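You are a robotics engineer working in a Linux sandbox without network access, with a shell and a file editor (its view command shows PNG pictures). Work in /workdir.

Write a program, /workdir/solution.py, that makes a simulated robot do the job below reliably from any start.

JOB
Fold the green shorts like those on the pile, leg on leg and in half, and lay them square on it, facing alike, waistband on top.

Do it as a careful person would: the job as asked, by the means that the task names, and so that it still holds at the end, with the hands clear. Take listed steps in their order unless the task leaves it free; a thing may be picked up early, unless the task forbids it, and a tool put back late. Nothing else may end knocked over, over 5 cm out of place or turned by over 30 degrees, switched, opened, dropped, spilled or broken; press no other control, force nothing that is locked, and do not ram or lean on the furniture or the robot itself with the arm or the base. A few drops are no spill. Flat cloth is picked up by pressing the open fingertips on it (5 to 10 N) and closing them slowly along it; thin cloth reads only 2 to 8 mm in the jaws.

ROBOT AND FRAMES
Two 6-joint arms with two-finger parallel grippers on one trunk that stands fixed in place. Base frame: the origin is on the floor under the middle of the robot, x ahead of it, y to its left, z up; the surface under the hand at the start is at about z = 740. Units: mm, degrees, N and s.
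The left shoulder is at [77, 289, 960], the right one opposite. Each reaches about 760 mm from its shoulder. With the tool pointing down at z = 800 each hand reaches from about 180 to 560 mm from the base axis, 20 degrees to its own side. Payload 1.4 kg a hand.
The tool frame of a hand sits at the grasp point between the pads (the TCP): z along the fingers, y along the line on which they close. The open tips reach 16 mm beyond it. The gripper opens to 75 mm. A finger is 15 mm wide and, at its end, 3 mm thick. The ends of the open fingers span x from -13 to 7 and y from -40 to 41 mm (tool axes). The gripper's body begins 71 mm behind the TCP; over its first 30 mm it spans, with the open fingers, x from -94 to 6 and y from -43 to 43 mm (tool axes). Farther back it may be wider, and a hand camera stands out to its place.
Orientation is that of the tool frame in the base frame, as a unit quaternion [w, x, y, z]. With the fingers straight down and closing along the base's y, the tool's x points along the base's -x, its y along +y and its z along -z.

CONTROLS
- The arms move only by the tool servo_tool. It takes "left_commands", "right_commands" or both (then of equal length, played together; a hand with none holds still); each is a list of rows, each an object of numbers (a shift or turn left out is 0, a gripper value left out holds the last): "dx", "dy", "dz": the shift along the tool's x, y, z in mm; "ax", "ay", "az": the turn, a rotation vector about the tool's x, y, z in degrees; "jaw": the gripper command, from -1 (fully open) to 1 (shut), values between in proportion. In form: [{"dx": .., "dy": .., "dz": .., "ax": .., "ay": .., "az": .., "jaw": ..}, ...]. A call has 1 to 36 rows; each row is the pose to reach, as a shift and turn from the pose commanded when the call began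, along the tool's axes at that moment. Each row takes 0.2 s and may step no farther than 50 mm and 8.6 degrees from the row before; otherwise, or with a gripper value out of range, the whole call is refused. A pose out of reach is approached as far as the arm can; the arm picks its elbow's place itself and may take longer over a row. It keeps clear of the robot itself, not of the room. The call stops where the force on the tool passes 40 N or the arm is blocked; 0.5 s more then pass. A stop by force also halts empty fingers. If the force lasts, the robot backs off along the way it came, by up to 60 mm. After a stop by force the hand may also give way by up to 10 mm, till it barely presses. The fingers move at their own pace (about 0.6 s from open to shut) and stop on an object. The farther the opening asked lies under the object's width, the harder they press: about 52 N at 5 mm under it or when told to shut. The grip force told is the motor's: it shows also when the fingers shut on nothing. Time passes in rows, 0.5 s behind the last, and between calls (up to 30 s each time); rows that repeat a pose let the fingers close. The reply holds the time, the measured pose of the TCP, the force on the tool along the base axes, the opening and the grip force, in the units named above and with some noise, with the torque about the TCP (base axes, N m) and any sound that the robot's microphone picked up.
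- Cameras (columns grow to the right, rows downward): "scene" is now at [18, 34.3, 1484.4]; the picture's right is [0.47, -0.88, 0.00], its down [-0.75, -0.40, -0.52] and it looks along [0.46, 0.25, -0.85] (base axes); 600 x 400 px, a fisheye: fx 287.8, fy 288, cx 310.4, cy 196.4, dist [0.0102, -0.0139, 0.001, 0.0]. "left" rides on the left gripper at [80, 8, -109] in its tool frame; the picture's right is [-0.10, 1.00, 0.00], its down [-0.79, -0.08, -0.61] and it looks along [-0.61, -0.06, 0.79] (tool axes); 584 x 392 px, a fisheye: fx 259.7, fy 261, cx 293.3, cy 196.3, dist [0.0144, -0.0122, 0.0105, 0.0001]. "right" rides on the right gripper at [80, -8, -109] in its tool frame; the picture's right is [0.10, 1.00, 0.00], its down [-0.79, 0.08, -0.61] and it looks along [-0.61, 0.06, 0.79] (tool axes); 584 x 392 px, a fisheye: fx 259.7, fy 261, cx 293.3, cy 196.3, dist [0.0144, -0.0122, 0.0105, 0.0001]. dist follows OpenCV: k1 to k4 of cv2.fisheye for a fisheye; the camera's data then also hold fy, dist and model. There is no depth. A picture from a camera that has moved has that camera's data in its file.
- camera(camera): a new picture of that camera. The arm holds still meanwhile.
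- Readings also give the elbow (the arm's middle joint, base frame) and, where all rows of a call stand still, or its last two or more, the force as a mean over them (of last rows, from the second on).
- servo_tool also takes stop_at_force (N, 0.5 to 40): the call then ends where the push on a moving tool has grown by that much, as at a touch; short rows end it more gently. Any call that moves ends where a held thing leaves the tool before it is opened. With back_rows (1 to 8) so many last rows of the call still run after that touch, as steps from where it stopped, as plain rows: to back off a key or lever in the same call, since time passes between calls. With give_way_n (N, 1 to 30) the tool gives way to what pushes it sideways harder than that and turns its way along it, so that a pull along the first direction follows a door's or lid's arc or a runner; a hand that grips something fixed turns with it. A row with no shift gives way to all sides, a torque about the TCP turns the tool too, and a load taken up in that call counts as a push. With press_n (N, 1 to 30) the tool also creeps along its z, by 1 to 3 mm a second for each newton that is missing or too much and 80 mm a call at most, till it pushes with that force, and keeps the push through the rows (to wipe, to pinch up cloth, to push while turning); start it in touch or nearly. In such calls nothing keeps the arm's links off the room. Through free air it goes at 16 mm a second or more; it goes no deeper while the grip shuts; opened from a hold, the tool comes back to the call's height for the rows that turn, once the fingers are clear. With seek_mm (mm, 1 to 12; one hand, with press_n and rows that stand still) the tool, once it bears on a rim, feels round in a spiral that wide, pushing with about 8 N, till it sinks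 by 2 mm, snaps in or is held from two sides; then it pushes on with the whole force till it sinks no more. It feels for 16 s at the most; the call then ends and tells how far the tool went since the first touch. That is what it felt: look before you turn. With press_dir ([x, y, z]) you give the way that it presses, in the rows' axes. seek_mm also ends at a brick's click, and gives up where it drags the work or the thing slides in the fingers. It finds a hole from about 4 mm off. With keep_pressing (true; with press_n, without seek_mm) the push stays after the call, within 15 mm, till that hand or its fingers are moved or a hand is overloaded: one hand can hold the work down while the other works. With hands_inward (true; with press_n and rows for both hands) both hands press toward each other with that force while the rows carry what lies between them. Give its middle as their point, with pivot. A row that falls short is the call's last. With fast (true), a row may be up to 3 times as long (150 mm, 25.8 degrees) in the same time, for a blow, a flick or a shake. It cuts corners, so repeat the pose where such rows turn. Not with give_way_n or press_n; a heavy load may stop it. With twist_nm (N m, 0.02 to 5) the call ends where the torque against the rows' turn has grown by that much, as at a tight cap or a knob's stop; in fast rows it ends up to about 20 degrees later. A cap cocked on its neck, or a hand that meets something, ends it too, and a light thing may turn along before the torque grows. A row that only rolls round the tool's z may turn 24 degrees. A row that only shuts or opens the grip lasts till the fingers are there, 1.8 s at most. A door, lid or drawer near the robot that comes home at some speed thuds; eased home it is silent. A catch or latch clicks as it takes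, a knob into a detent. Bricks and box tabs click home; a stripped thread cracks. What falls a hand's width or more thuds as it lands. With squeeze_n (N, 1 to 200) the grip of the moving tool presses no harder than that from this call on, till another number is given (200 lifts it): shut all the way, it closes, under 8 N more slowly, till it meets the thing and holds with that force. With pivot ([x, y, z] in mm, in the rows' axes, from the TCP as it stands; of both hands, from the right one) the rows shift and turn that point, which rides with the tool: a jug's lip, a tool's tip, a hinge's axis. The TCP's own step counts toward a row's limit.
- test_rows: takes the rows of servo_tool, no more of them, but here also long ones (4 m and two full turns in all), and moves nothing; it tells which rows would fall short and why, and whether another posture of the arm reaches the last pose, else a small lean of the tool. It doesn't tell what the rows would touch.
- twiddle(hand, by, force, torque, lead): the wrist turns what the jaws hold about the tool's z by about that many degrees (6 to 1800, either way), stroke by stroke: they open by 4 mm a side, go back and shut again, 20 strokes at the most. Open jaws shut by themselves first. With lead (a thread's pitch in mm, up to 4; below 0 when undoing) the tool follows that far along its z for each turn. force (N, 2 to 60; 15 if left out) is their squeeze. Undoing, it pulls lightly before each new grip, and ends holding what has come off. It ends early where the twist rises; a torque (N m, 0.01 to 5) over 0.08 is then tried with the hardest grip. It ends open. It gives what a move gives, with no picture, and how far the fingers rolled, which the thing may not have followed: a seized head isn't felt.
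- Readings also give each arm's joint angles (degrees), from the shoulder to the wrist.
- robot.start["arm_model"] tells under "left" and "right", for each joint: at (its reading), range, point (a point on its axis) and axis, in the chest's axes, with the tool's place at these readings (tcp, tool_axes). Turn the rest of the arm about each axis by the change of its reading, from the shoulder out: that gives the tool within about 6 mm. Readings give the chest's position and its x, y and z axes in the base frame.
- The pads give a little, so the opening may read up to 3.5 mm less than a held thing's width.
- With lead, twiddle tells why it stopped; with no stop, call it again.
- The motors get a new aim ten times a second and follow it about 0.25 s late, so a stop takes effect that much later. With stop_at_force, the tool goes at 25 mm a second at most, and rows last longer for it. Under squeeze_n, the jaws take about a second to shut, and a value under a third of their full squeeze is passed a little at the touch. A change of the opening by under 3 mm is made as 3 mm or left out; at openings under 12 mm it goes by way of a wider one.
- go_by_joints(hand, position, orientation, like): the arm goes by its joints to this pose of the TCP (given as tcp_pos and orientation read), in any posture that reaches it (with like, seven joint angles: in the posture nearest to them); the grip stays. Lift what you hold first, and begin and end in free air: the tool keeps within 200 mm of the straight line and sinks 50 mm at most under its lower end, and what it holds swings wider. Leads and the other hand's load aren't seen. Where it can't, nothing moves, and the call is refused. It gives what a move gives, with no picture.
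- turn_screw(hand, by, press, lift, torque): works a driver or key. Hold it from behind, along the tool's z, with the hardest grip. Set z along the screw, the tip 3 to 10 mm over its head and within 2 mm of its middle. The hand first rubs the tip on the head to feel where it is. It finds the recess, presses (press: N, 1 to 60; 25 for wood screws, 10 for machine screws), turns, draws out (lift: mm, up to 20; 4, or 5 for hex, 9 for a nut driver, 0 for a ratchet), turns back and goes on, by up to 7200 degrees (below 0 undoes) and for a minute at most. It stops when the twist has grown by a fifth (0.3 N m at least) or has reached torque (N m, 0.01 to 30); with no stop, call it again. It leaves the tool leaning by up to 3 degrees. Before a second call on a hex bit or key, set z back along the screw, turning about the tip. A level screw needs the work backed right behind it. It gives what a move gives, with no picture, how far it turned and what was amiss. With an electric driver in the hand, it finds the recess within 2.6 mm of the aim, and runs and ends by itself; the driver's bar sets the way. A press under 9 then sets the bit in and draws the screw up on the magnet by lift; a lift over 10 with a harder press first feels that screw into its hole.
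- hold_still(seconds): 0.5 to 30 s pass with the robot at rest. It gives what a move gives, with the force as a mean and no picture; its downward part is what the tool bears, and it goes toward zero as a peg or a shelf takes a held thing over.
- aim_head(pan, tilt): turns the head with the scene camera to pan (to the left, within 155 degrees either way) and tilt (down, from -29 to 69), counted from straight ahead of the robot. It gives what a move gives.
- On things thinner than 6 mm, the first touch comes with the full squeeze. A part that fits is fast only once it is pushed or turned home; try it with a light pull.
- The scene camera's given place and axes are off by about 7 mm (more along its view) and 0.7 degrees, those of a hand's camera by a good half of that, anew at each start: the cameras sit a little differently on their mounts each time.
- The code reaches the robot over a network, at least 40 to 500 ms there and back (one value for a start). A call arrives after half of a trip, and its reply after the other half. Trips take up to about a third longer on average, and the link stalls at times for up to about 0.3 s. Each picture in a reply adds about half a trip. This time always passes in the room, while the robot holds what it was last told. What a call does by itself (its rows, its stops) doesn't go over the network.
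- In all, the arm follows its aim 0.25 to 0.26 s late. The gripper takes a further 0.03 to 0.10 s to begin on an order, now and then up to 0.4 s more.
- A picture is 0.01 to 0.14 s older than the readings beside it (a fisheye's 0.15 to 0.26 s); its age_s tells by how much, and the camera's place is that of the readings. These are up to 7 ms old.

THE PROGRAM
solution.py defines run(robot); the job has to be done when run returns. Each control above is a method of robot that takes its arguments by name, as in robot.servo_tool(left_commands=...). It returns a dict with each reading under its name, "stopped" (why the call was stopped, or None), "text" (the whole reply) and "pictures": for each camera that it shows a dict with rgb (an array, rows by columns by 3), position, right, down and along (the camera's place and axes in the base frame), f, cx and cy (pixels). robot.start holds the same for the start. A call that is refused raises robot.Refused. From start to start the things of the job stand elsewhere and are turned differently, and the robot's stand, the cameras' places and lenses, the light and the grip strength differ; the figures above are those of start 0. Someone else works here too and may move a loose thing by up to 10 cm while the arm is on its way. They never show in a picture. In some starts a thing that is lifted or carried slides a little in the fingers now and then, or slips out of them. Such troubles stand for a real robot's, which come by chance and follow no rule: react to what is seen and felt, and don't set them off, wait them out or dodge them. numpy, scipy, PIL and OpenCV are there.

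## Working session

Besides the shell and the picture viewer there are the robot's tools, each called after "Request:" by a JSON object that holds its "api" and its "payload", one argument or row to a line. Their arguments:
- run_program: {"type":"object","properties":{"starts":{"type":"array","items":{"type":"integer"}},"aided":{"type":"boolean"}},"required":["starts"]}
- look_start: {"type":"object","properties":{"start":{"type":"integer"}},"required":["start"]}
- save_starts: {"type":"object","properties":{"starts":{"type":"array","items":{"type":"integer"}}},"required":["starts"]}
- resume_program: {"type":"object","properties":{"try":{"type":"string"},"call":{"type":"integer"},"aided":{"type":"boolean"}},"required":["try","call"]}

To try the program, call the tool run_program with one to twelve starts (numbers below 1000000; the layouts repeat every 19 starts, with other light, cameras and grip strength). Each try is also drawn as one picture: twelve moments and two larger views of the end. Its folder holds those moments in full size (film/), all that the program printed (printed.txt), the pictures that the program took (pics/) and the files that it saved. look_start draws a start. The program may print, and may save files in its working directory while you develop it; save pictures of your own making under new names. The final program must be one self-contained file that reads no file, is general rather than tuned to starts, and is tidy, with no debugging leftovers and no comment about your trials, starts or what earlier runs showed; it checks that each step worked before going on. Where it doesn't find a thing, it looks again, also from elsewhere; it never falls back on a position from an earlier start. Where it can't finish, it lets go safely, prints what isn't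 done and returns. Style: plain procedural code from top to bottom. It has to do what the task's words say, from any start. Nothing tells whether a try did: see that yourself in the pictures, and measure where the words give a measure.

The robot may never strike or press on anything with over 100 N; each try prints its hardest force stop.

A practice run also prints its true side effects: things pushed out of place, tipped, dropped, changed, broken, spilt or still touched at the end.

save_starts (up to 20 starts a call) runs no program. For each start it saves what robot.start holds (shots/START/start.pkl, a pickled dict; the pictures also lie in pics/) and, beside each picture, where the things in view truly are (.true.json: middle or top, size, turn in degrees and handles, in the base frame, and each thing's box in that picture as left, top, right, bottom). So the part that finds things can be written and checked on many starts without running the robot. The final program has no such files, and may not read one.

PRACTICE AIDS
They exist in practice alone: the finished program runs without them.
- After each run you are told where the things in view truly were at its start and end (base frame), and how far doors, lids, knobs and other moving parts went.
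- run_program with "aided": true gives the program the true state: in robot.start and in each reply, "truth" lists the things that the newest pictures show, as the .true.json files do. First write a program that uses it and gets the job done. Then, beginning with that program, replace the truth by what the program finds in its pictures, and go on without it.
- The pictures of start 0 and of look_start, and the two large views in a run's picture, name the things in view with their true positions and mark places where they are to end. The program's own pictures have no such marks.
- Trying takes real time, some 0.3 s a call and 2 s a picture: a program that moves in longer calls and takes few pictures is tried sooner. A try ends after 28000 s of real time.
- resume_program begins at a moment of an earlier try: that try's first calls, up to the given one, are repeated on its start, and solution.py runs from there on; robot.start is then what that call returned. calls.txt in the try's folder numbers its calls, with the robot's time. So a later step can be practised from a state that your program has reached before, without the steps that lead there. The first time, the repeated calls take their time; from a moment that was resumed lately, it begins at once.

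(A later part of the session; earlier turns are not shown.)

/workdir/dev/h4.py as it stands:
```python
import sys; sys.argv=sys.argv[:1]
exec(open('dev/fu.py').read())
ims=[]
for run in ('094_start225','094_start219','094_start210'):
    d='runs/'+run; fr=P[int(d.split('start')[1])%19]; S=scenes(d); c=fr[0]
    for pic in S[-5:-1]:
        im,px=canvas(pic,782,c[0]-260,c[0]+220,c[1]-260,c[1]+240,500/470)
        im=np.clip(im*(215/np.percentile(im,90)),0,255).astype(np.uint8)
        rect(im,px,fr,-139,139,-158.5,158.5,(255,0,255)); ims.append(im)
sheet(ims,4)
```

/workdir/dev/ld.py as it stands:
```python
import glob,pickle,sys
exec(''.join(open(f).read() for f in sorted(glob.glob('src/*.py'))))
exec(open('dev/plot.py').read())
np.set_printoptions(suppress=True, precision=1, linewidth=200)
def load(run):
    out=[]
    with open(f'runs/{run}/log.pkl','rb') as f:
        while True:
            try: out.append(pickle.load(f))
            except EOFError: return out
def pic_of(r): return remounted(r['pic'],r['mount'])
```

```bash
cd /workdir; wc -l src/*; cat src/a_head.py; cat src/d_steps.py
```

```text
   70 src/a_head.py
  251 src/b_see.py
  247 src/c_move.py
  448 src/d_steps.py
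 1016 total
"""Folds the green shorts leg on leg and in half, and lays them square on the pile.

Lengths are in mm and angles in degrees, in the base frame. A garment's own frame has
"along" toward its waistband and "across" to the left of that.
"""
import contextlib
import re

import cv2
import numpy as np
from scipy.ndimage import gaussian_filter1d, map_coordinates
from scipy.optimize import least_squares
from scipy.spatial import cKDTree
from scipy.spatial.transform import Rotation
from scipy.stats import theilslopes

HANDS = ("left", "right")
UP = np.array([0., 0., 1.])
DOWN = np.diag([-1., 1., -1.])
TABLE = 740.
PIECE = 16.                                     # thickness of a folded garment
BULGE = 10.                                     # how much wider than the pile's top a garment on it looks, at each edge
TIP = 16.                                       # from the grasp point to the fingertips
PLATE = {"front": 154., "back": -70., "side": 401., "top": 900.}   # the robot's own base plate
FOOT = {"left": np.array([60., 300., 960.]), "right": np.array([60., -300., 960.])}
JOINT_RANGE = np.array([[-140, 165], [-80, 112], [36, 168], [-82, 82], [20, 160], [-112, 112]], float)
JOINT_STIFFNESS = np.array([80, 80, 80, 10, 10, 10]) * 1000.       # N mm per radian
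HEM_GRIP, WAIST_GRIP = 52., 55.                 # how far inside the hem and the waist the centre line is pinched
TOP_LEG_LEAD = 4.                               # the upper leg lands farther out; the pinch is set toward it by this much
CRIMP = 200.                                    # how far below the waist the centre seam is crimped
HEM_X, TUG = 255., 35.                          # the held hems are drawn back to this x, and by this much at least
LEFT_REACH = 618.                               # how far from its foot the left hand can press
FOLD_ROLL, FOLD_SHRINK = 11., 47.               # the second fold gains this much length as it rolls out, and loses this much width
FOLD_INSET = {"left": 24., "right": 49.}        # how far inside the edges it is pinched
TOW_DIAGONAL, TOW_ARM = -128., 235.             # a towed bundle trails its corner at this angle and distance
TOW_STRETCH = np.array([-18., -10.])            # how far the grip moves from the opposite corner as it is lowered
TOW_SETTLE = np.array([12., -17.])              # how its length and width on the pile differ from those seen on the table
TOW_BLIND, TOW_MARGIN = 125., 10.               # the last stretch, across the pile's edge, is towed unseen and ends this short
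TOW_ASIDE, TOW_RELAX = -21.5, 0.77              # the grip settles this far beside the diagonal, by this share
TOW_UPRIGHT, TOW_LEAN = 560., 0.26              # beyond this reach the hand leans out and pushes the bundle aside, by this share
TOW_LONG = 0.45                                 # a bundle longer than the pile ends aside by this share of the excess
TOW_SKEW = 2.3                                  # the waistband and crease are turned this much against the bundle as a whole

state = {}                                      # the robot, its last reading, the commanded poses and the cameras' mounts


class Failed(Exception):
    """A step that could not be done."""


def unit(heading):
    """The level unit vector with this heading."""
    return np.array([np.cos(np.radians(heading)), np.sin(np.radians(heading)), 0.])


def heading_of(v):
    return np.degrees(np.arctan2(v[1], v[0]))


def place(frame, along, across, z=TABLE):
    """The point with these coordinates in a frame (origin, heading), at height z."""
    origin, heading = frame
    return np.append((origin + along * unit(heading) + across * unit(heading + 90))[:2], z)


def own(frame, points):
    """The coordinates (along, across) of points in a frame (origin, heading)."""
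    origin, heading = frame
    return (points - origin) @ unit(heading), (points - origin) @ unit(heading + 90)


# ---------------------------------------------------------------- the job

def find(measure, name):
    """Measures something in the head camera's picture; where that fails, looks again with the head turned."""
    found = measure(look("scene"))
    if found is None:
        for pan, tilt in ((-20, 60), (20, 60), (0, 66)):
            state["reading"] = state["robot"].aim_head(pan=pan, tilt=tilt)
            found = measure(look("scene"))
            if found is not None:
                break
        state["reading"] = state["robot"].aim_head(pan=0, tilt=58)
    if found is None:
        raise Failed(f"{name} could not be made out")
    return found


def pile_in(pic):
    """The pile's top piece: the frame at its middle, its size and its outline in that frame."""
    points = pile_outline(pic)
    if len(points) < 100:
        return None
    frame, length, width = box_of(points, 0, 45)
    if not (200 < length < 350 and 230 < width < 400):
        return None
    return {"frame": frame, "length": length, "width": width, "outline": np.stack(own(frame, points), 1)}


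def followed(pile, pic):
    """Sets the pile's frame anew where the part of it that is in view shows that it has been moved."""
    points = pile_outline(pic)[::3]
    along, across = own(pile["frame"], points)
    outside = (abs(along) > pile["length"] / 2 + 12) | (abs(across) > pile["width"] / 2 + 15)
    if len(points) > 35 and outside.sum() > 6:
        edge, (origin, heading) = cKDTree(pile["outline"]), pile["frame"]

        def misfit(v):
            return np.minimum(edge.query(np.stack(own((origin + [v[0], v[1], 0], heading + v[2]), points), 1))[0], 15)

        shifts = np.arange(-110., 111, 10)
        best = min(([x, y, turn] for x in shifts for y in shifts for turn in range(-20, 21, 5)), key=lambda v: misfit(v).sum())
        best = least_squares(misfit, best, loss="cauchy", f_scale=3, x_scale=[3, 3, 1]).x
        if misfit(best).mean() < 0.8 * misfit(np.zeros(3)).mean():
            pile["frame"] = origin + [best[0], best[1], 0], heading + best[2]
    return pile


def leg_on_leg_in(pic):
    """Shorts folded leg on leg: their frame at the corner between waistband and crease, outline and size."""
    points = on_plane(pic, green_rim(pic), TABLE + 13)
    if len(points) < 100:
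        return None
    frame = corner_of(points[points[:, 0] > points[:, 0].max() - 300], 8, 25)
    along, across = own(frame, points)
    if not (along < -380).any():
        return None
    return {"frame": frame, "outline": points, "length": -np.percentile(along, 5), "width": -np.percentile(across[along < -380], 1)}


def get_ready():
    """Clears the head camera's view and finds how that camera sits."""
    state["reading"] = state["robot"].aim_head(pan=0, tilt=58)
    park(*HANDS)
    state["mount"]["scene"] = head_error(look("scene"))


def bring_within_reach():
    """Draws the open shorts sideways by a hip till the left arm will reach their waist. Returns them as they lie then."""
    for _ in range(4):
        shorts = find(open_shorts, "the open shorts")
        heading = shorts["frame"][1]
        waist = place((shorts["waist"], heading), min(HEM_X - shorts["hem"][0], -TUG), 0)
        y = waist[1]
        if np.linalg.norm((waist - FOOT["left"])[:2]) < LEFT_REACH + 10 and max(y, shorts["hem"][1]) < 190:
            return shorts
        hand, side = ("left", 1) if y < 85 else ("right", -1)
        hip = place(shorts["frame"], -0.52 * shorts["length"], side * 0.36 * shorts["width"], TABLE + 2)
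        draw(hand, hip, np.clip(side * (85 - y), 45, 170) * unit(heading + side * 90), 0, 0)
        park(hand)
    raise Failed("the shorts could not be brought within reach")


def crimp_seam(shorts):
    """Pinches a ridge into the centre seam above the crotch, for the fold to follow. Returns whether it did."""
    heading = shorts["frame"][1]

    def seam():
        return seam_offset(look("left"), (place((read("left")[0], heading), 0, 0, TABLE + 4), heading), (-55, -14), 50)

    pose = reach("left", place(shorts["frame"], -CRIMP, 0, TABLE + 2), heading, free=(12, 50, 0))
    swing({"left": raised(pose, 70)}, jaw=75)
    calibrate("left")
    offset = seam()
    if offset is None or abs(offset) > 28:
        return False
    pose = pose[0] + (offset - 4) * unit(heading + 90), pose[1]
    if not pinch({"left": pose}, 40, lambda hand: (seam() or 0) * unit(heading + 90), 3):
        return False
    set_jaws(["left"], 20)
    move({"left": [raised(state["aim"]["left"], 80)]})
    park("left")
    return True


def both_legs_follow(tip, heading):
    """Lifts the pinched hems and tugs them back; a leg that isn't held stays behind."""
    before = hem_edges(look("right"), (read("right")[0], heading))
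    move({"right": [reach("right", place((tip, heading), along, 0, TABLE + 45), heading, -5, side)
                    for along, side in ((0, 10), (-TUG, 38))]}, step=25)
    return holds("right") and not (hem_edges(look("right"), (read("right")[0], heading)) - before > 0.65 * TUG).any()


def take_hems(shorts):
    """Draws the legs together with the right hand's fingertips and pinches up both at their inner edges. Returns whether it did."""
    heading = shorts["frame"][1]

    def pose_at(point, along=0, across=0):
        return reach("right", place((point, heading), along, across, TABLE + 2), heading, free=(12, 50, 0))

    pose = pose_at(shorts["hem"])
    swing({"right": raised(pose, 70)}, jaw=75)
    calibrate("right")
    slit = slit_near(look("right"), (shorts["hem"] + 6 * UP, heading))
    if slit is None or np.hypot(*slit[:2]) > 32 or abs(slit[2] - shorts["gap"]) > 15:
        return False
    for _ in range(9):
        pose = press({"right": pose}, 75)["right"]
        slit = slit_near(look("right"), (read("right")[0], heading))
        if slit is None:
            break
        along, across, gap = slit
        if gap < 8 and abs(across) < 3 and abs(along) < 12:
            shut({"right": pose})
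            if state["reading"]["right_width"] > 3:
                if both_legs_follow(pose[0], heading):
                    return True
                pose = pose_at(pose[0], -TUG)
            reopen({"right": pose}, 75)
        elif gap >= 8 and abs(across) + gap / 2 < 34 and abs(along) < 20:
            set_jaws(["right"], 75 - min(gap - 3, 56))
        lift_off({"right": pose})
        tip, turn = pose_at(pose[0], along if abs(along) > 6 else 0, across)
        pose = tip, pose[1] if tip[0] > 285 else turn
    lift_off({"right": pose})
    return False


def take_waist(spot, heading):
    """Pinches up the centre seam with the left hand, where it meets the waistband."""
    spot = spot - max(np.linalg.norm((spot - FOOT["left"])[:2]) - LEFT_REACH, 0) * unit(heading) + 2 * UP
    swing({"left": raised(reach("left", spot, heading, free=(12, 50, 0)), 60)}, jaw=75)
    calibrate("left")
    below = place((read("left")[0], heading), 0, 0, TABLE + 6)
    seam = centre_seam(look("left"), (below, heading))
    if seam is not None:
        spot = place((spot, heading), 0, seam + own((spot, heading), below)[1] - TOP_LEG_LEAD, spot[2])
    pose = reach("left", spot, heading, free=(12, 50, 0))
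    if not pinch({"left": pose}, 44, lambda hand: -own((spot, heading), read(hand)[0])[1] * unit(heading + 90), 4):
        raise Failed("the waist could not be pinched up")


def check_grips(hands, what):
    if not all(map(holds, hands)):
        raise Failed(f"the shorts slipped from the fingers {what}")


def persist(step, failure):
    """Tries a step on the open shorts, each time after a new look with the hands clear. Returns the shorts as last seen."""
    for _ in range(3):
        shorts = bring_within_reach()
        if step(shorts):
            return shorts
        park(*HANDS)
    raise Failed(failure)


def fold_leg_on_leg():
    """Takes the shorts by their centre line, at the hems and the waist, and lays them leg on leg."""
    persist(crimp_seam, "the centre seam could not be crimped")
    shorts = persist(take_hems, "the hems could not be pinched up")
    heading, tip = shorts["frame"][1], state["aim"]["right"][0]
    if tip[0] > HEM_X:
        move({"right": [reach("right", place((tip, heading), HEM_X - tip[0], 0, tip[2]), heading, -5, 38)]}, step=25)
    take_waist(place((shorts["waist"], heading), own((shorts["hem"], heading), read("right")[0])[0], 0), heading)
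    lay_leg_on_leg()


def lay_leg_on_leg():
    """Lifts the held shorts till their halves hang together, and lays them down to the left, trailing all the way."""
    waist, hem = (read(hand)[0] * [1, 1, 0] for hand in HANDS)
    span = np.linalg.norm(waist - hem)

    def carry(stations, step):
        """Each station: the waist's grip, the centre line's heading and slack, the hem's height, and how both hands tip sideways."""
        ways = {"left": [], "right": []}
        for tip, line, slack, height, left_side, right_side in stations:
            ways["left"].append(reach("left", tip, min(line, 12), 30, left_side))
            ways["right"].append(reach("right", place((np.array(tip), line), slack - span, 0, height), min(line, 12), -8, right_side))
        move(ways, step)

    line, top = heading_of(waist - hem), np.array([604., -10., 0.])
    carry([(waist + 800 * UP - 6 * unit(line), line, 16, 830, -12, 38),
           (0.7 * waist + 0.3 * top + 900 * UP, 0.7 * line + 6, 16, 930, -30, 35),
           (top + 985 * UP, 18, 16, 1035, -35, 25)], 35)
    check_grips(HANDS, "as they were lifted")
    carry([((604, -8, 958), 18, 16, 992, -35, 15), ((610, 80, 922), 16, 15, 942, -35, 15),
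           ((616, 153, 884), 14, 14, 900, -35, 15), ((620, 203, 849), 12.5, 12, 865, -35, 15),
           ((623, 275, 790), 11, 9, 805, -35, 15), ((624, 305, 765), 10, 6, 765, -30, 15)], 25)
    set_jaws(HANDS, 36)
    waist, hem = (state["aim"][hand][0] + 33 * unit(100) for hand in HANDS)
    move({"left": [reach("left", waist, 9, 30, -25), reach("left", waist + 85 * UP, 9, 30, -10)],
          "right": [reach("right", hem, 9, -8, 15), reach("right", hem + 85 * UP + 10 * unit(-80), 9, -8, 20)]}, step=25)
    park(*HANDS)


def flatten_crease():
    """Draws the slack out of the crease on either side of the crotch, and pats the crease flat."""
    frame = find(leg_on_leg_in, "the shorts, folded leg on leg")["frame"]
    for along, across in ((-330, -22), (-230, -5)):
        draw("left", place(frame, along, across, TABLE + 3), 30 * unit(frame[1] + 90), frame[1] - 90, 30)
    park("left")
    frame = find(leg_on_leg_in, "the shorts, folded leg on leg")["frame"]
    spots = [(along, -10) for along in np.linspace(-20, -275, 6)] + [(-370, -40), (-425, -52)]
    pat("left", [place(frame, *spot, TABLE + 2) for spot in spots], frame[1])
    park("left")


def fold_line(folded, pile):
    """The frame at the middle of the fold that gives the pile's size; a slant of the fold swings the hems outward."""
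    frame = waist_corner(folded["outline"], folded["frame"]) or folded["frame"]
    along, across = own(frame, folded["outline"])
    width = -np.percentile(across[along < -380], 1)
    slant = np.clip((pile["width"] + FOLD_SHRINK - width) / 330, 0.03, 0.165)
    return place(frame, FOLD_ROLL - pile["length"], -130), frame[1] - np.degrees(slant)


def fold_in_half(pile):
    """Lifts the shorts along the fold line and lays them down toward the robot, waistband on top.

    The right hand keeps its hold on the fold.
    """
    folded = find(leg_on_leg_in, "the shorts, folded leg on leg")
    if not (430 < folded["length"] < 520 and 265 < folded["width"] < 350):
        raise Failed("the shorts do not lie leg on leg")
    frame = fold_line(folded, pile)
    heading, (along, across) = frame[1], own(frame, folded["outline"])
    right_edge, left_edge = np.percentile(across[abs(along) < 25], [20, 80])
    spots = {"left": place(frame, 0, left_edge - FOLD_INSET["left"], TABLE + 4),
             "right": place(frame, 0, right_edge + FOLD_INSET["right"], TABLE + 4)}
    poses = {hand: reach(hand, spots[hand], heading - 90, lean, free=(12, 50, 0)) for hand, lean in zip(HANDS, (18, -18))}
    for hand, pose in poses.items():
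        swing({hand: raised(pose, 110)})
        move({hand: [raised(pose, 80)]}, jaw=70)

    def miss(hand):
        along, across = own((read(hand)[0], heading), spots[hand])
        return along * unit(heading) + 0.6 * across * unit(heading + 90)

    if not pinch(poses, 70, miss, 4.5):
        raise Failed("the fold could not be pinched up")
    left, right = (read(hand)[0] * [1, 1, 0] for hand in HANDS)
    span = np.linalg.norm(left - right)

    def carry(stations, step):
        """Each station: the left grip, the garment's heading, the hands' tip sideways, their leans and their slack."""
        ways = {"left": [], "right": []}
        for tip, line, side, left_lean, right_lean, pull in stations:
            ways["left"].append(reach("left", tip, line - 90, left_lean, side))
            ways["right"].append(reach("right", np.array(tip) + (span + pull) * unit(line - 90), line - 90, right_lean, side))
        move(ways, step)

    line = heading_of(left - right) - 90
    carry([(left + 830 * UP, line, 0, 18, -15, 5), (left + [0, -8, 930], line + 1, 0, 16, -8, 10),
           (left + [30, -28, 1040], line + 4, 15, 14, 0, 15), ((570, 150, 1045), 18, 35, 12, 6, 22)], 35)
    check_grips(HANDS, "as they were lifted")
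    carry([((560, 147, 1005), 18, 35, 12, 6, 22), ((529, 105, 965), 18, 35, 12, 6, 22), ((464, 84, 920), 18, 35, 12, 6, 22),
           ((378, 72, 865), 18, 30, 12, 6, 22), ((313, 67, 815), 18, 20, 18, -3, 22), ((260, 60, 768), 18, 10, 18, -3, 22)], 25)
    let_go({"left": 22 * unit(198) + 8 * unit(108)})
    park("left")
    check_grips(["right"], "as they were laid down")


def bundle_in(pic, pile, guess):
    """The folded shorts: their frame at the corner between waistband and crease, and their outline."""
    points = draped_outline(pic, pile)
    frame = waist_corner(points, corner_of(points, guess, 20)) if len(points) > 80 else None
    return frame and {"frame": frame, "outline": points}


def find_bundle(pile, guess, follow=False):
    """Looks for the folded shorts; with follow, also for whether the pile has been moved."""
    return find(lambda pic: bundle_in(pic, followed(pile, pic) if follow else pile, guess), "the folded shorts")


def fold_at(bundle, level):
    """How far along its frame the bundle's folded edge lies, at this level across it."""
    along, across = own(bundle["frame"], bundle["outline"])
    return along[abs(across - level) < 25].min(initial=0)


def trailed(heading, shift):
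    """The bundle's heading after its grip has been pulled a short way."""
    return heading + np.degrees(shift @ unit(heading + TOW_DIAGONAL + 90) / TOW_ARM)


def tow_path(tip, heading, steering, distance):
    """Where the grip and the heading go when the bundle trails a grip that is pulled off its diagonal by these angles."""
    path = []
    for angle in steering:
        for _ in range(3):
            shift = distance / len(steering) / 3 * unit(heading + TOW_DIAGONAL + angle)
            tip, heading = tip + shift, trailed(heading, shift)
        path.append((tip, heading))
    return path


def tow_plan(heading, grip, pile):
    """The path, and its length, on which the grip lays the bundle square on the pile, steering least at the end.

    grip is the fingertips' place from the bundle's middle, in the bundle's axes. Beyond its first quarter
    the path keeps some steering in reserve.
    """
    tip, goal_heading = read("right")[0] * [1, 1, 0], pile["frame"][1] + TOW_SKEW
    goal = place((pile["frame"][0], goal_heading), *grip, 0)
    count = int(np.clip(np.linalg.norm(goal - tip) / 30, 1, 14))
    farthest = max(570, np.linalg.norm((goal - FOOT["right"])[:2]))

    def misfit(v):
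        path = tow_path(tip, heading, v[:-1], v[-1])
        beyond = [max(0, np.linalg.norm((p - FOOT["right"])[:2]) - farthest) for p, _ in path]
        middle = place(path[-1], *-grip) - pile["frame"][0]
        weights = 0.03 + 0.6 * np.exp(-v[-1] * np.linspace(1, 0, count) / 100) * min(1, v[-1] / 400)
        sharp = (-35 - v[int(np.ceil(count / 4)):-1]).clip(0)
        return [*middle[:2], 1.8 * (path[-1][1] - goal_heading), *v[:-1] * weights, *np.diff(v[:-1]) * 0.04,
                *0.3 * sharp, *beyond, 0.01 * v[-1]]

    v = least_squares(misfit, [*np.zeros(count), np.linalg.norm(goal - tip) + 1], x_scale=[10] * count + [50],
                      bounds=([-60] * count + [0], [60] * count + [2000])).x
    return tow_path(tip, heading, v[:-1], v[-1]), v[-1]


def tow_lag():
    """How far the towing hand trails its command."""
    return np.clip(state["aim"]["right"][0] - read("right")[0], [-30, -30, -24], 30)


def tow(path, distance, lag):
    """Pulls the grip along the first quarter of a path, lower toward its end. Returns the heading and the length left."""
    way = []
    for i, (point, heading) in enumerate(path[:int(np.ceil(len(path) / 4))]):
        left_to_go = distance * (1 - (i + 1) / len(path))
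        high = np.clip((left_to_go - 20) / 110, 0, 1)
        way.append(reach("right", point + (TABLE + 2 * PIECE + 25 + 35 * high) * UP + lag, heading - 90, 0, 14 + 11 * high))
    move({"right": way})
    check_grips(["right"], "on their way to the pile")
    return trailed(heading, read("right")[0] - point), left_to_go


def settled(grip, pile):
    """Where a grip seen on the way will lie from the bundle's middle at the end of the blind stretch."""
    aside = unit(TOW_DIAGONAL + 90)[:2]
    beyond = max(0, np.linalg.norm((place(pile["frame"], -110, -110) - FOOT["right"])[:2]) - TOW_UPRIGHT)
    shift = TOW_RELAX * (TOW_ASIDE - grip @ aside) - TOW_LEAN * beyond
    return grip + TOW_STRETCH + shift * aside - TOW_MARGIN * unit(TOW_DIAGONAL)[:2]


def lay_on_pile(pile):
    """Draws the folded shorts by their corner onto the pile, steering by the head camera."""
    bundle = find_bundle(pile, 18, follow=True)
    length = -np.median([fold_at(bundle, level) for level in range(-30, -200, -20)])
    width = -np.percentile(own(bundle["frame"], bundle["outline"])[1], 1)
    size, like = np.array([length, width]), np.array([pile["length"], pile["width"]])
    if (abs(size - like) > 60).any():
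        raise Failed("the shorts do not lie folded in half")
    to_corner = np.clip(size + TOW_SETTLE, like - 30, like + 30) / 2
    allowance = TOW_LONG * (like[0] - 2 * to_corner[0]) * unit(TOW_DIAGONAL + 90)[:2]

    def held(bundle):
        return bundle["frame"][1], own(bundle["frame"], read("right")[0]) + to_corner

    heading, grip = held(bundle)
    for _ in range(20):
        heading, left_to_go = tow(*tow_plan(heading, settled(grip, pile) + allowance, pile), tow_lag())
        if left_to_go < 1:
            break
        if left_to_go > TOW_BLIND:
            heading, grip = held(find_bundle(pile, heading, follow=True))
    lag = tow_lag()
    for share in (0.85, 1.05, 1.25):            # too far can't be undone, so the pull is raised by steps
        heading, grip = held(find_bundle(pile, heading))
        path, distance = tow_plan(heading, grip + allowance, pile)
        if distance < 6:
            break
        heading, _ = tow(path, distance, lag * [share, share, 1])
    let_go({"right": 22 * unit(heading + 180)})
    park("right")


def flatten_bundle(pile):
    """Pats the crease and the fold flat."""
    bundle = find_bundle(pile, pile["frame"][1])
    frame, height = bundle["frame"], TABLE + 2 * PIECE + 5
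    pat("right", [place(frame, at, -17, height) for at in np.linspace(-25, fold_at(bundle, -40) + 22, 5)], frame[1])
    pat("right", [place(frame, fold_at(bundle, at) + 14, at, height) for at in np.linspace(-70, -235, 4)], frame[1] - 90)
    park("right")


def check_result(pile):
    """Measures the folded shorts against the pile."""
    def outline(pic):
        points = on_plane(pic, green_rim(pic), TABLE + 2 * PIECE + 3)
        return own(pile["frame"], points) if len(points) > 80 else None

    along, across = find(outline, "the folded shorts")
    beyond = np.array([np.percentile(sign * values, 98) - pile[size] / 2 - BULGE
                       for values, size in ((along, "length"), (across, "width")) for sign in (1, -1)])
    if max(*abs(beyond), *abs(beyond[::2] + beyond[1::2])) > 25:
        raise Failed(f"the shorts are not square on the pile: their edges lie {beyond.round()} mm beyond it (far, near, left, right)")


def set_down():
    """Lowers what the hands still hold, lets go and takes them clear."""
    hands = [hand for hand in HANDS if state["reading"][hand + "_width"] < 25]
    drop = {hand: min(0, TABLE + 2 * PIECE + 25 - state["aim"][hand][0][2]) for hand in hands if holds(hand)}
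    move({hand: [raised(state["aim"][hand], drop[hand])] for hand in drop})
    set_jaws(hands, 50)
    move({hand: [raised(state["aim"][hand], 70)] for hand in hands})
    park(*HANDS)


def run(robot):
    state.update(robot=robot, reading=robot.start, adrift=set(), mount={camera: np.zeros(6) for camera in (*HANDS, "scene")})
    state["aim"] = {hand: read(hand) for hand in HANDS}
    try:
        get_ready()
        fold_leg_on_leg()
        flatten_crease()
        pile = find(pile_in, "the pile")
        fold_in_half(pile)
        lay_on_pile(pile)
        flatten_bundle(pile)
        check_result(pile)
        print("Done: the shorts lie folded on the pile.")
    except (Failed, robot.Refused) as trouble:
        print("Not done:", trouble)
        with contextlib.suppress(Failed, robot.Refused):
            set_down()
```

```bash
cd /workdir; sed -i "s/for run in ('094_start225','094_start219','094_start210'):/for run in ('096_start249','096_start264','096_start255'):/" dev/h4.py; python3 dev/h4.py; cat dev/fu.py; cat dev/fv.py; cat dev/h3.py; tail -15 dev/ends.txt
```

```text
# fu.py RUNPREFIX ncols : end state of runs without a log, from their pictures and dev/ends.txt
exec(open('dev/ld.py').read())
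import json,os
from PIL import Image
def rd(f):
    j=json.load(open(f[:-4]+'.json')); p={k:np.array(v) if isinstance(v,list) else v for k,v in j.items()}; p['rgb']=np.array(Image.open(f).convert('RGB')); return p
if not os.path.exists('dev/piles.pkl'):
    P={}
    for d in sorted(glob.glob('runs/089*')+glob.glob('runs/090*')+glob.glob('runs/093*')):
        T={t['name']:t for q in load(d[5:]) for t in q['truth'] or []}
        b=max([t for k,t in T.items() if k.startswith('folded')],key=lambda t:t['centre'][2]); P[int(d.split('start')[1])%19]=(np.array(b['centre'],float)*[1,1,0],b['yaw']+90)
    pickle.dump(P,open('dev/piles.pkl','wb'))
P=pickle.load(open('dev/piles.pkl','rb'))
ENDS={l.split()[0]:np.c_[np.array(l.split()[1:],float).reshape(-1,2),np.zeros(6)] for l in open('dev/ends.txt')}
def scenes(d):
    F=sorted(glob.glob(d+'/pics/*scene.png')); e=head_error(rd(F[1])); return [remounted(rd(f),e) for f in F[1:]]
if __name__=='__main__' and len(sys.argv)>2:
  ims=[]; n=int(sys.argv[2]); S=[]
  for d in sorted(sum([glob.glob(f'runs/{p}*') for p in sys.argv[1].split(',')],[])):
    fr=P[int(d.split('start')[1])%19]; pic=scenes(d)[-1]; c=fr[0]
    im,px=canvas(pic,782,c[0]-220,c[0]+220,c[1]-230,c[1]+230,460/(1900//n))
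    im=np.clip(im*(215/np.percentile(im,90)),0,255).astype(np.uint8)
    rect(im,px,fr,-139,139,-158.5,158.5,(255,0,255))
    E=ENDS[d[5:]]
    for q,col in zip(E[1:],[(255,0,0),(0,0,255),(0,0,255),(255,0,0),(0,255,255)]): cv2.circle(im,px(q),3,col,1,cv2.LINE_AA)
    Q=np.array(own(fr,E)).T; f=lambda q:' '.join(f'({a:.0f},{c:.0f})' for a,c in q)
    a,c=own(fr,on_plane(pic,rim(green_mask(pic),-tints(pic)[0],0.2),780))
    edges=np.array([Q[3:,0].max()-139,-a.min()-5-139,max(Q[5,1],c.max()-14)-158.5,-Q[1:3,1].min()-158.5]); S.append([*Q[0],*Q[5],*edges])
    print(d[5:],'mid',f(Q[:1]),'hems',f(Q[1:3]),'waist',f(Q[3:]),f'seen a {a.min():.0f}..{a.max():.0f} c {c.min():.0f}..{c.max():.0f} edges',edges.round(),'size',(edges[::2]+edges[1::2]).round())
    cv2.putText(im,d[5:],(4,14),0,0.5,(0,0,255),1); ims.append(im)
  print(np.mean(S,0),np.std(S,0,ddof=1)); sheet(ims,n)
import sys; pre=sys.argv[1]; sys.argv=sys.argv[:1]
exec(open('dev/fu.py').read())
for d in sorted(glob.glob(f'runs/{pre}*')):
    fr=P[int(d.split('start')[1])%19]; S=scenes(d)
    F=sorted(glob.glob(d+'/pics/*scene.png'))[1:]; N=[int(os.path.basename(f)[:3]) for f in F]
    k=max(i for i in range(len(N)-1) if N[i+1]-N[i]>18 and i<len(N)-6)  # look before the second fold
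    pile=pile_in(S[k-1]); B=bundle_in(S[k+1],pile,18)
    size=np.array([-np.median([fold_at(B, level) for level in range(-30, -200, -20)]),-np.percentile(own(B['frame'],B['outline'])[1],1)])
    tc=np.clip(size+TOW_SETTLE,np.array([pile['length'],pile['width']])-30,np.array([pile['length'],pile['width']])+30)/2
    j=[i for i in range(k+1,len(N)-1) if N[i+1]-N[i]>3][0]
    out=[]
    for pic in S[j:-1]:
        f=bundle_in(pic,pile,fr[1]+3)['frame']; m=place(f,*-tc,0); dg,pp=own((pile['frame'][0],pile['frame'][1]-128),m)
        out.append(f"d{dg:4.0f} p{pp:4.0f} h{f[1]-pile['frame'][1]:4.1f}")
    print(d[5:],size.round(),' | '.join(out))
import sys; pre=sys.argv[1]; sys.argv=sys.argv[:1]
exec(open('dev/fu.py').read())
for d in sorted(sum([glob.glob(f'runs/{p}*') for p in pre.split(',')],[])):
    fr=P[int(d.split('start')[1])%19]; S=scenes(d)
    F=sorted(glob.glob(d+'/pics/*scene.png'))[1:]; N=[int(os.path.basename(f)[:3]) for f in F]
    k=max(i for i in range(len(N)-1) if N[i+1]-N[i]>18 and i<len(N)-6)
    pile=pile_in(S[k-1]); pic=S[-1]
    o=own(fr,pile['frame'][0])
    s=f"{d[5:]} pile {o[0]:.0f},{o[1]:.0f} {pile['frame'][1]-fr[1]:.1f} {pile['length']:.0f}x{pile['width']:.0f} "
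    for z in (786,775,770):
        along,across=own(pile['frame'],on_plane(pic,green_rim(pic),z))
        b=np.array([np.percentile(sign * values, 98) - pile[size] / 2 - 7 for values, size in ((along, "length"), (across, "width")) for sign in (1, -1)])
        s+=f' | {b.round().astype(int)}'
    print(s)
095_start244 389 -618  524 -733 519 -755 543 -614 538 -597  465 -440
095_start245 438 -474  493 -655 465 -661 571 -543 589 -525  595 -351
095_start246 320 -534  414 -700 369 -705 477 -558 469 -577  454 -392
096_start249 391 -608  479 -779 423 -805 553 -630 545 -633  524 -459
096_start251 341 -503  439 -644 424 -663 497 -546 502 -515  473 -358
096_start253 388 -571  413 -759 397 -752 511 -670 530 -643  561 -485
096_start255 417 -512  499 -688 481 -688 574 -550 581 -507  543 -360
096_start256 380 -727  531 -849 508 -853 538 -699 540 -695  447 -536
096_start257 404 -660  541 -787 520 -787 568 -653 562 -654  489 -480
096_start259 494 -491  587 -648 557 -668 647 -526 638 -532  628 -355
096_start260 360 -466  367 -649 329 -661 477 -572 483 -551  545 -392
096_start261 427 -511  513 -682 472 -691 569 -578 580 -540  577 -387
096_start262 343 -620  456 -767 450 -770 503 -627 504 -595  438 -449
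096_start263 408 -626  530 -754 519 -758 570 -620 575 -613  503 -447
096_start264 451 -476  517 -643 485 -657 591 -549 586 -537  612 -360
```

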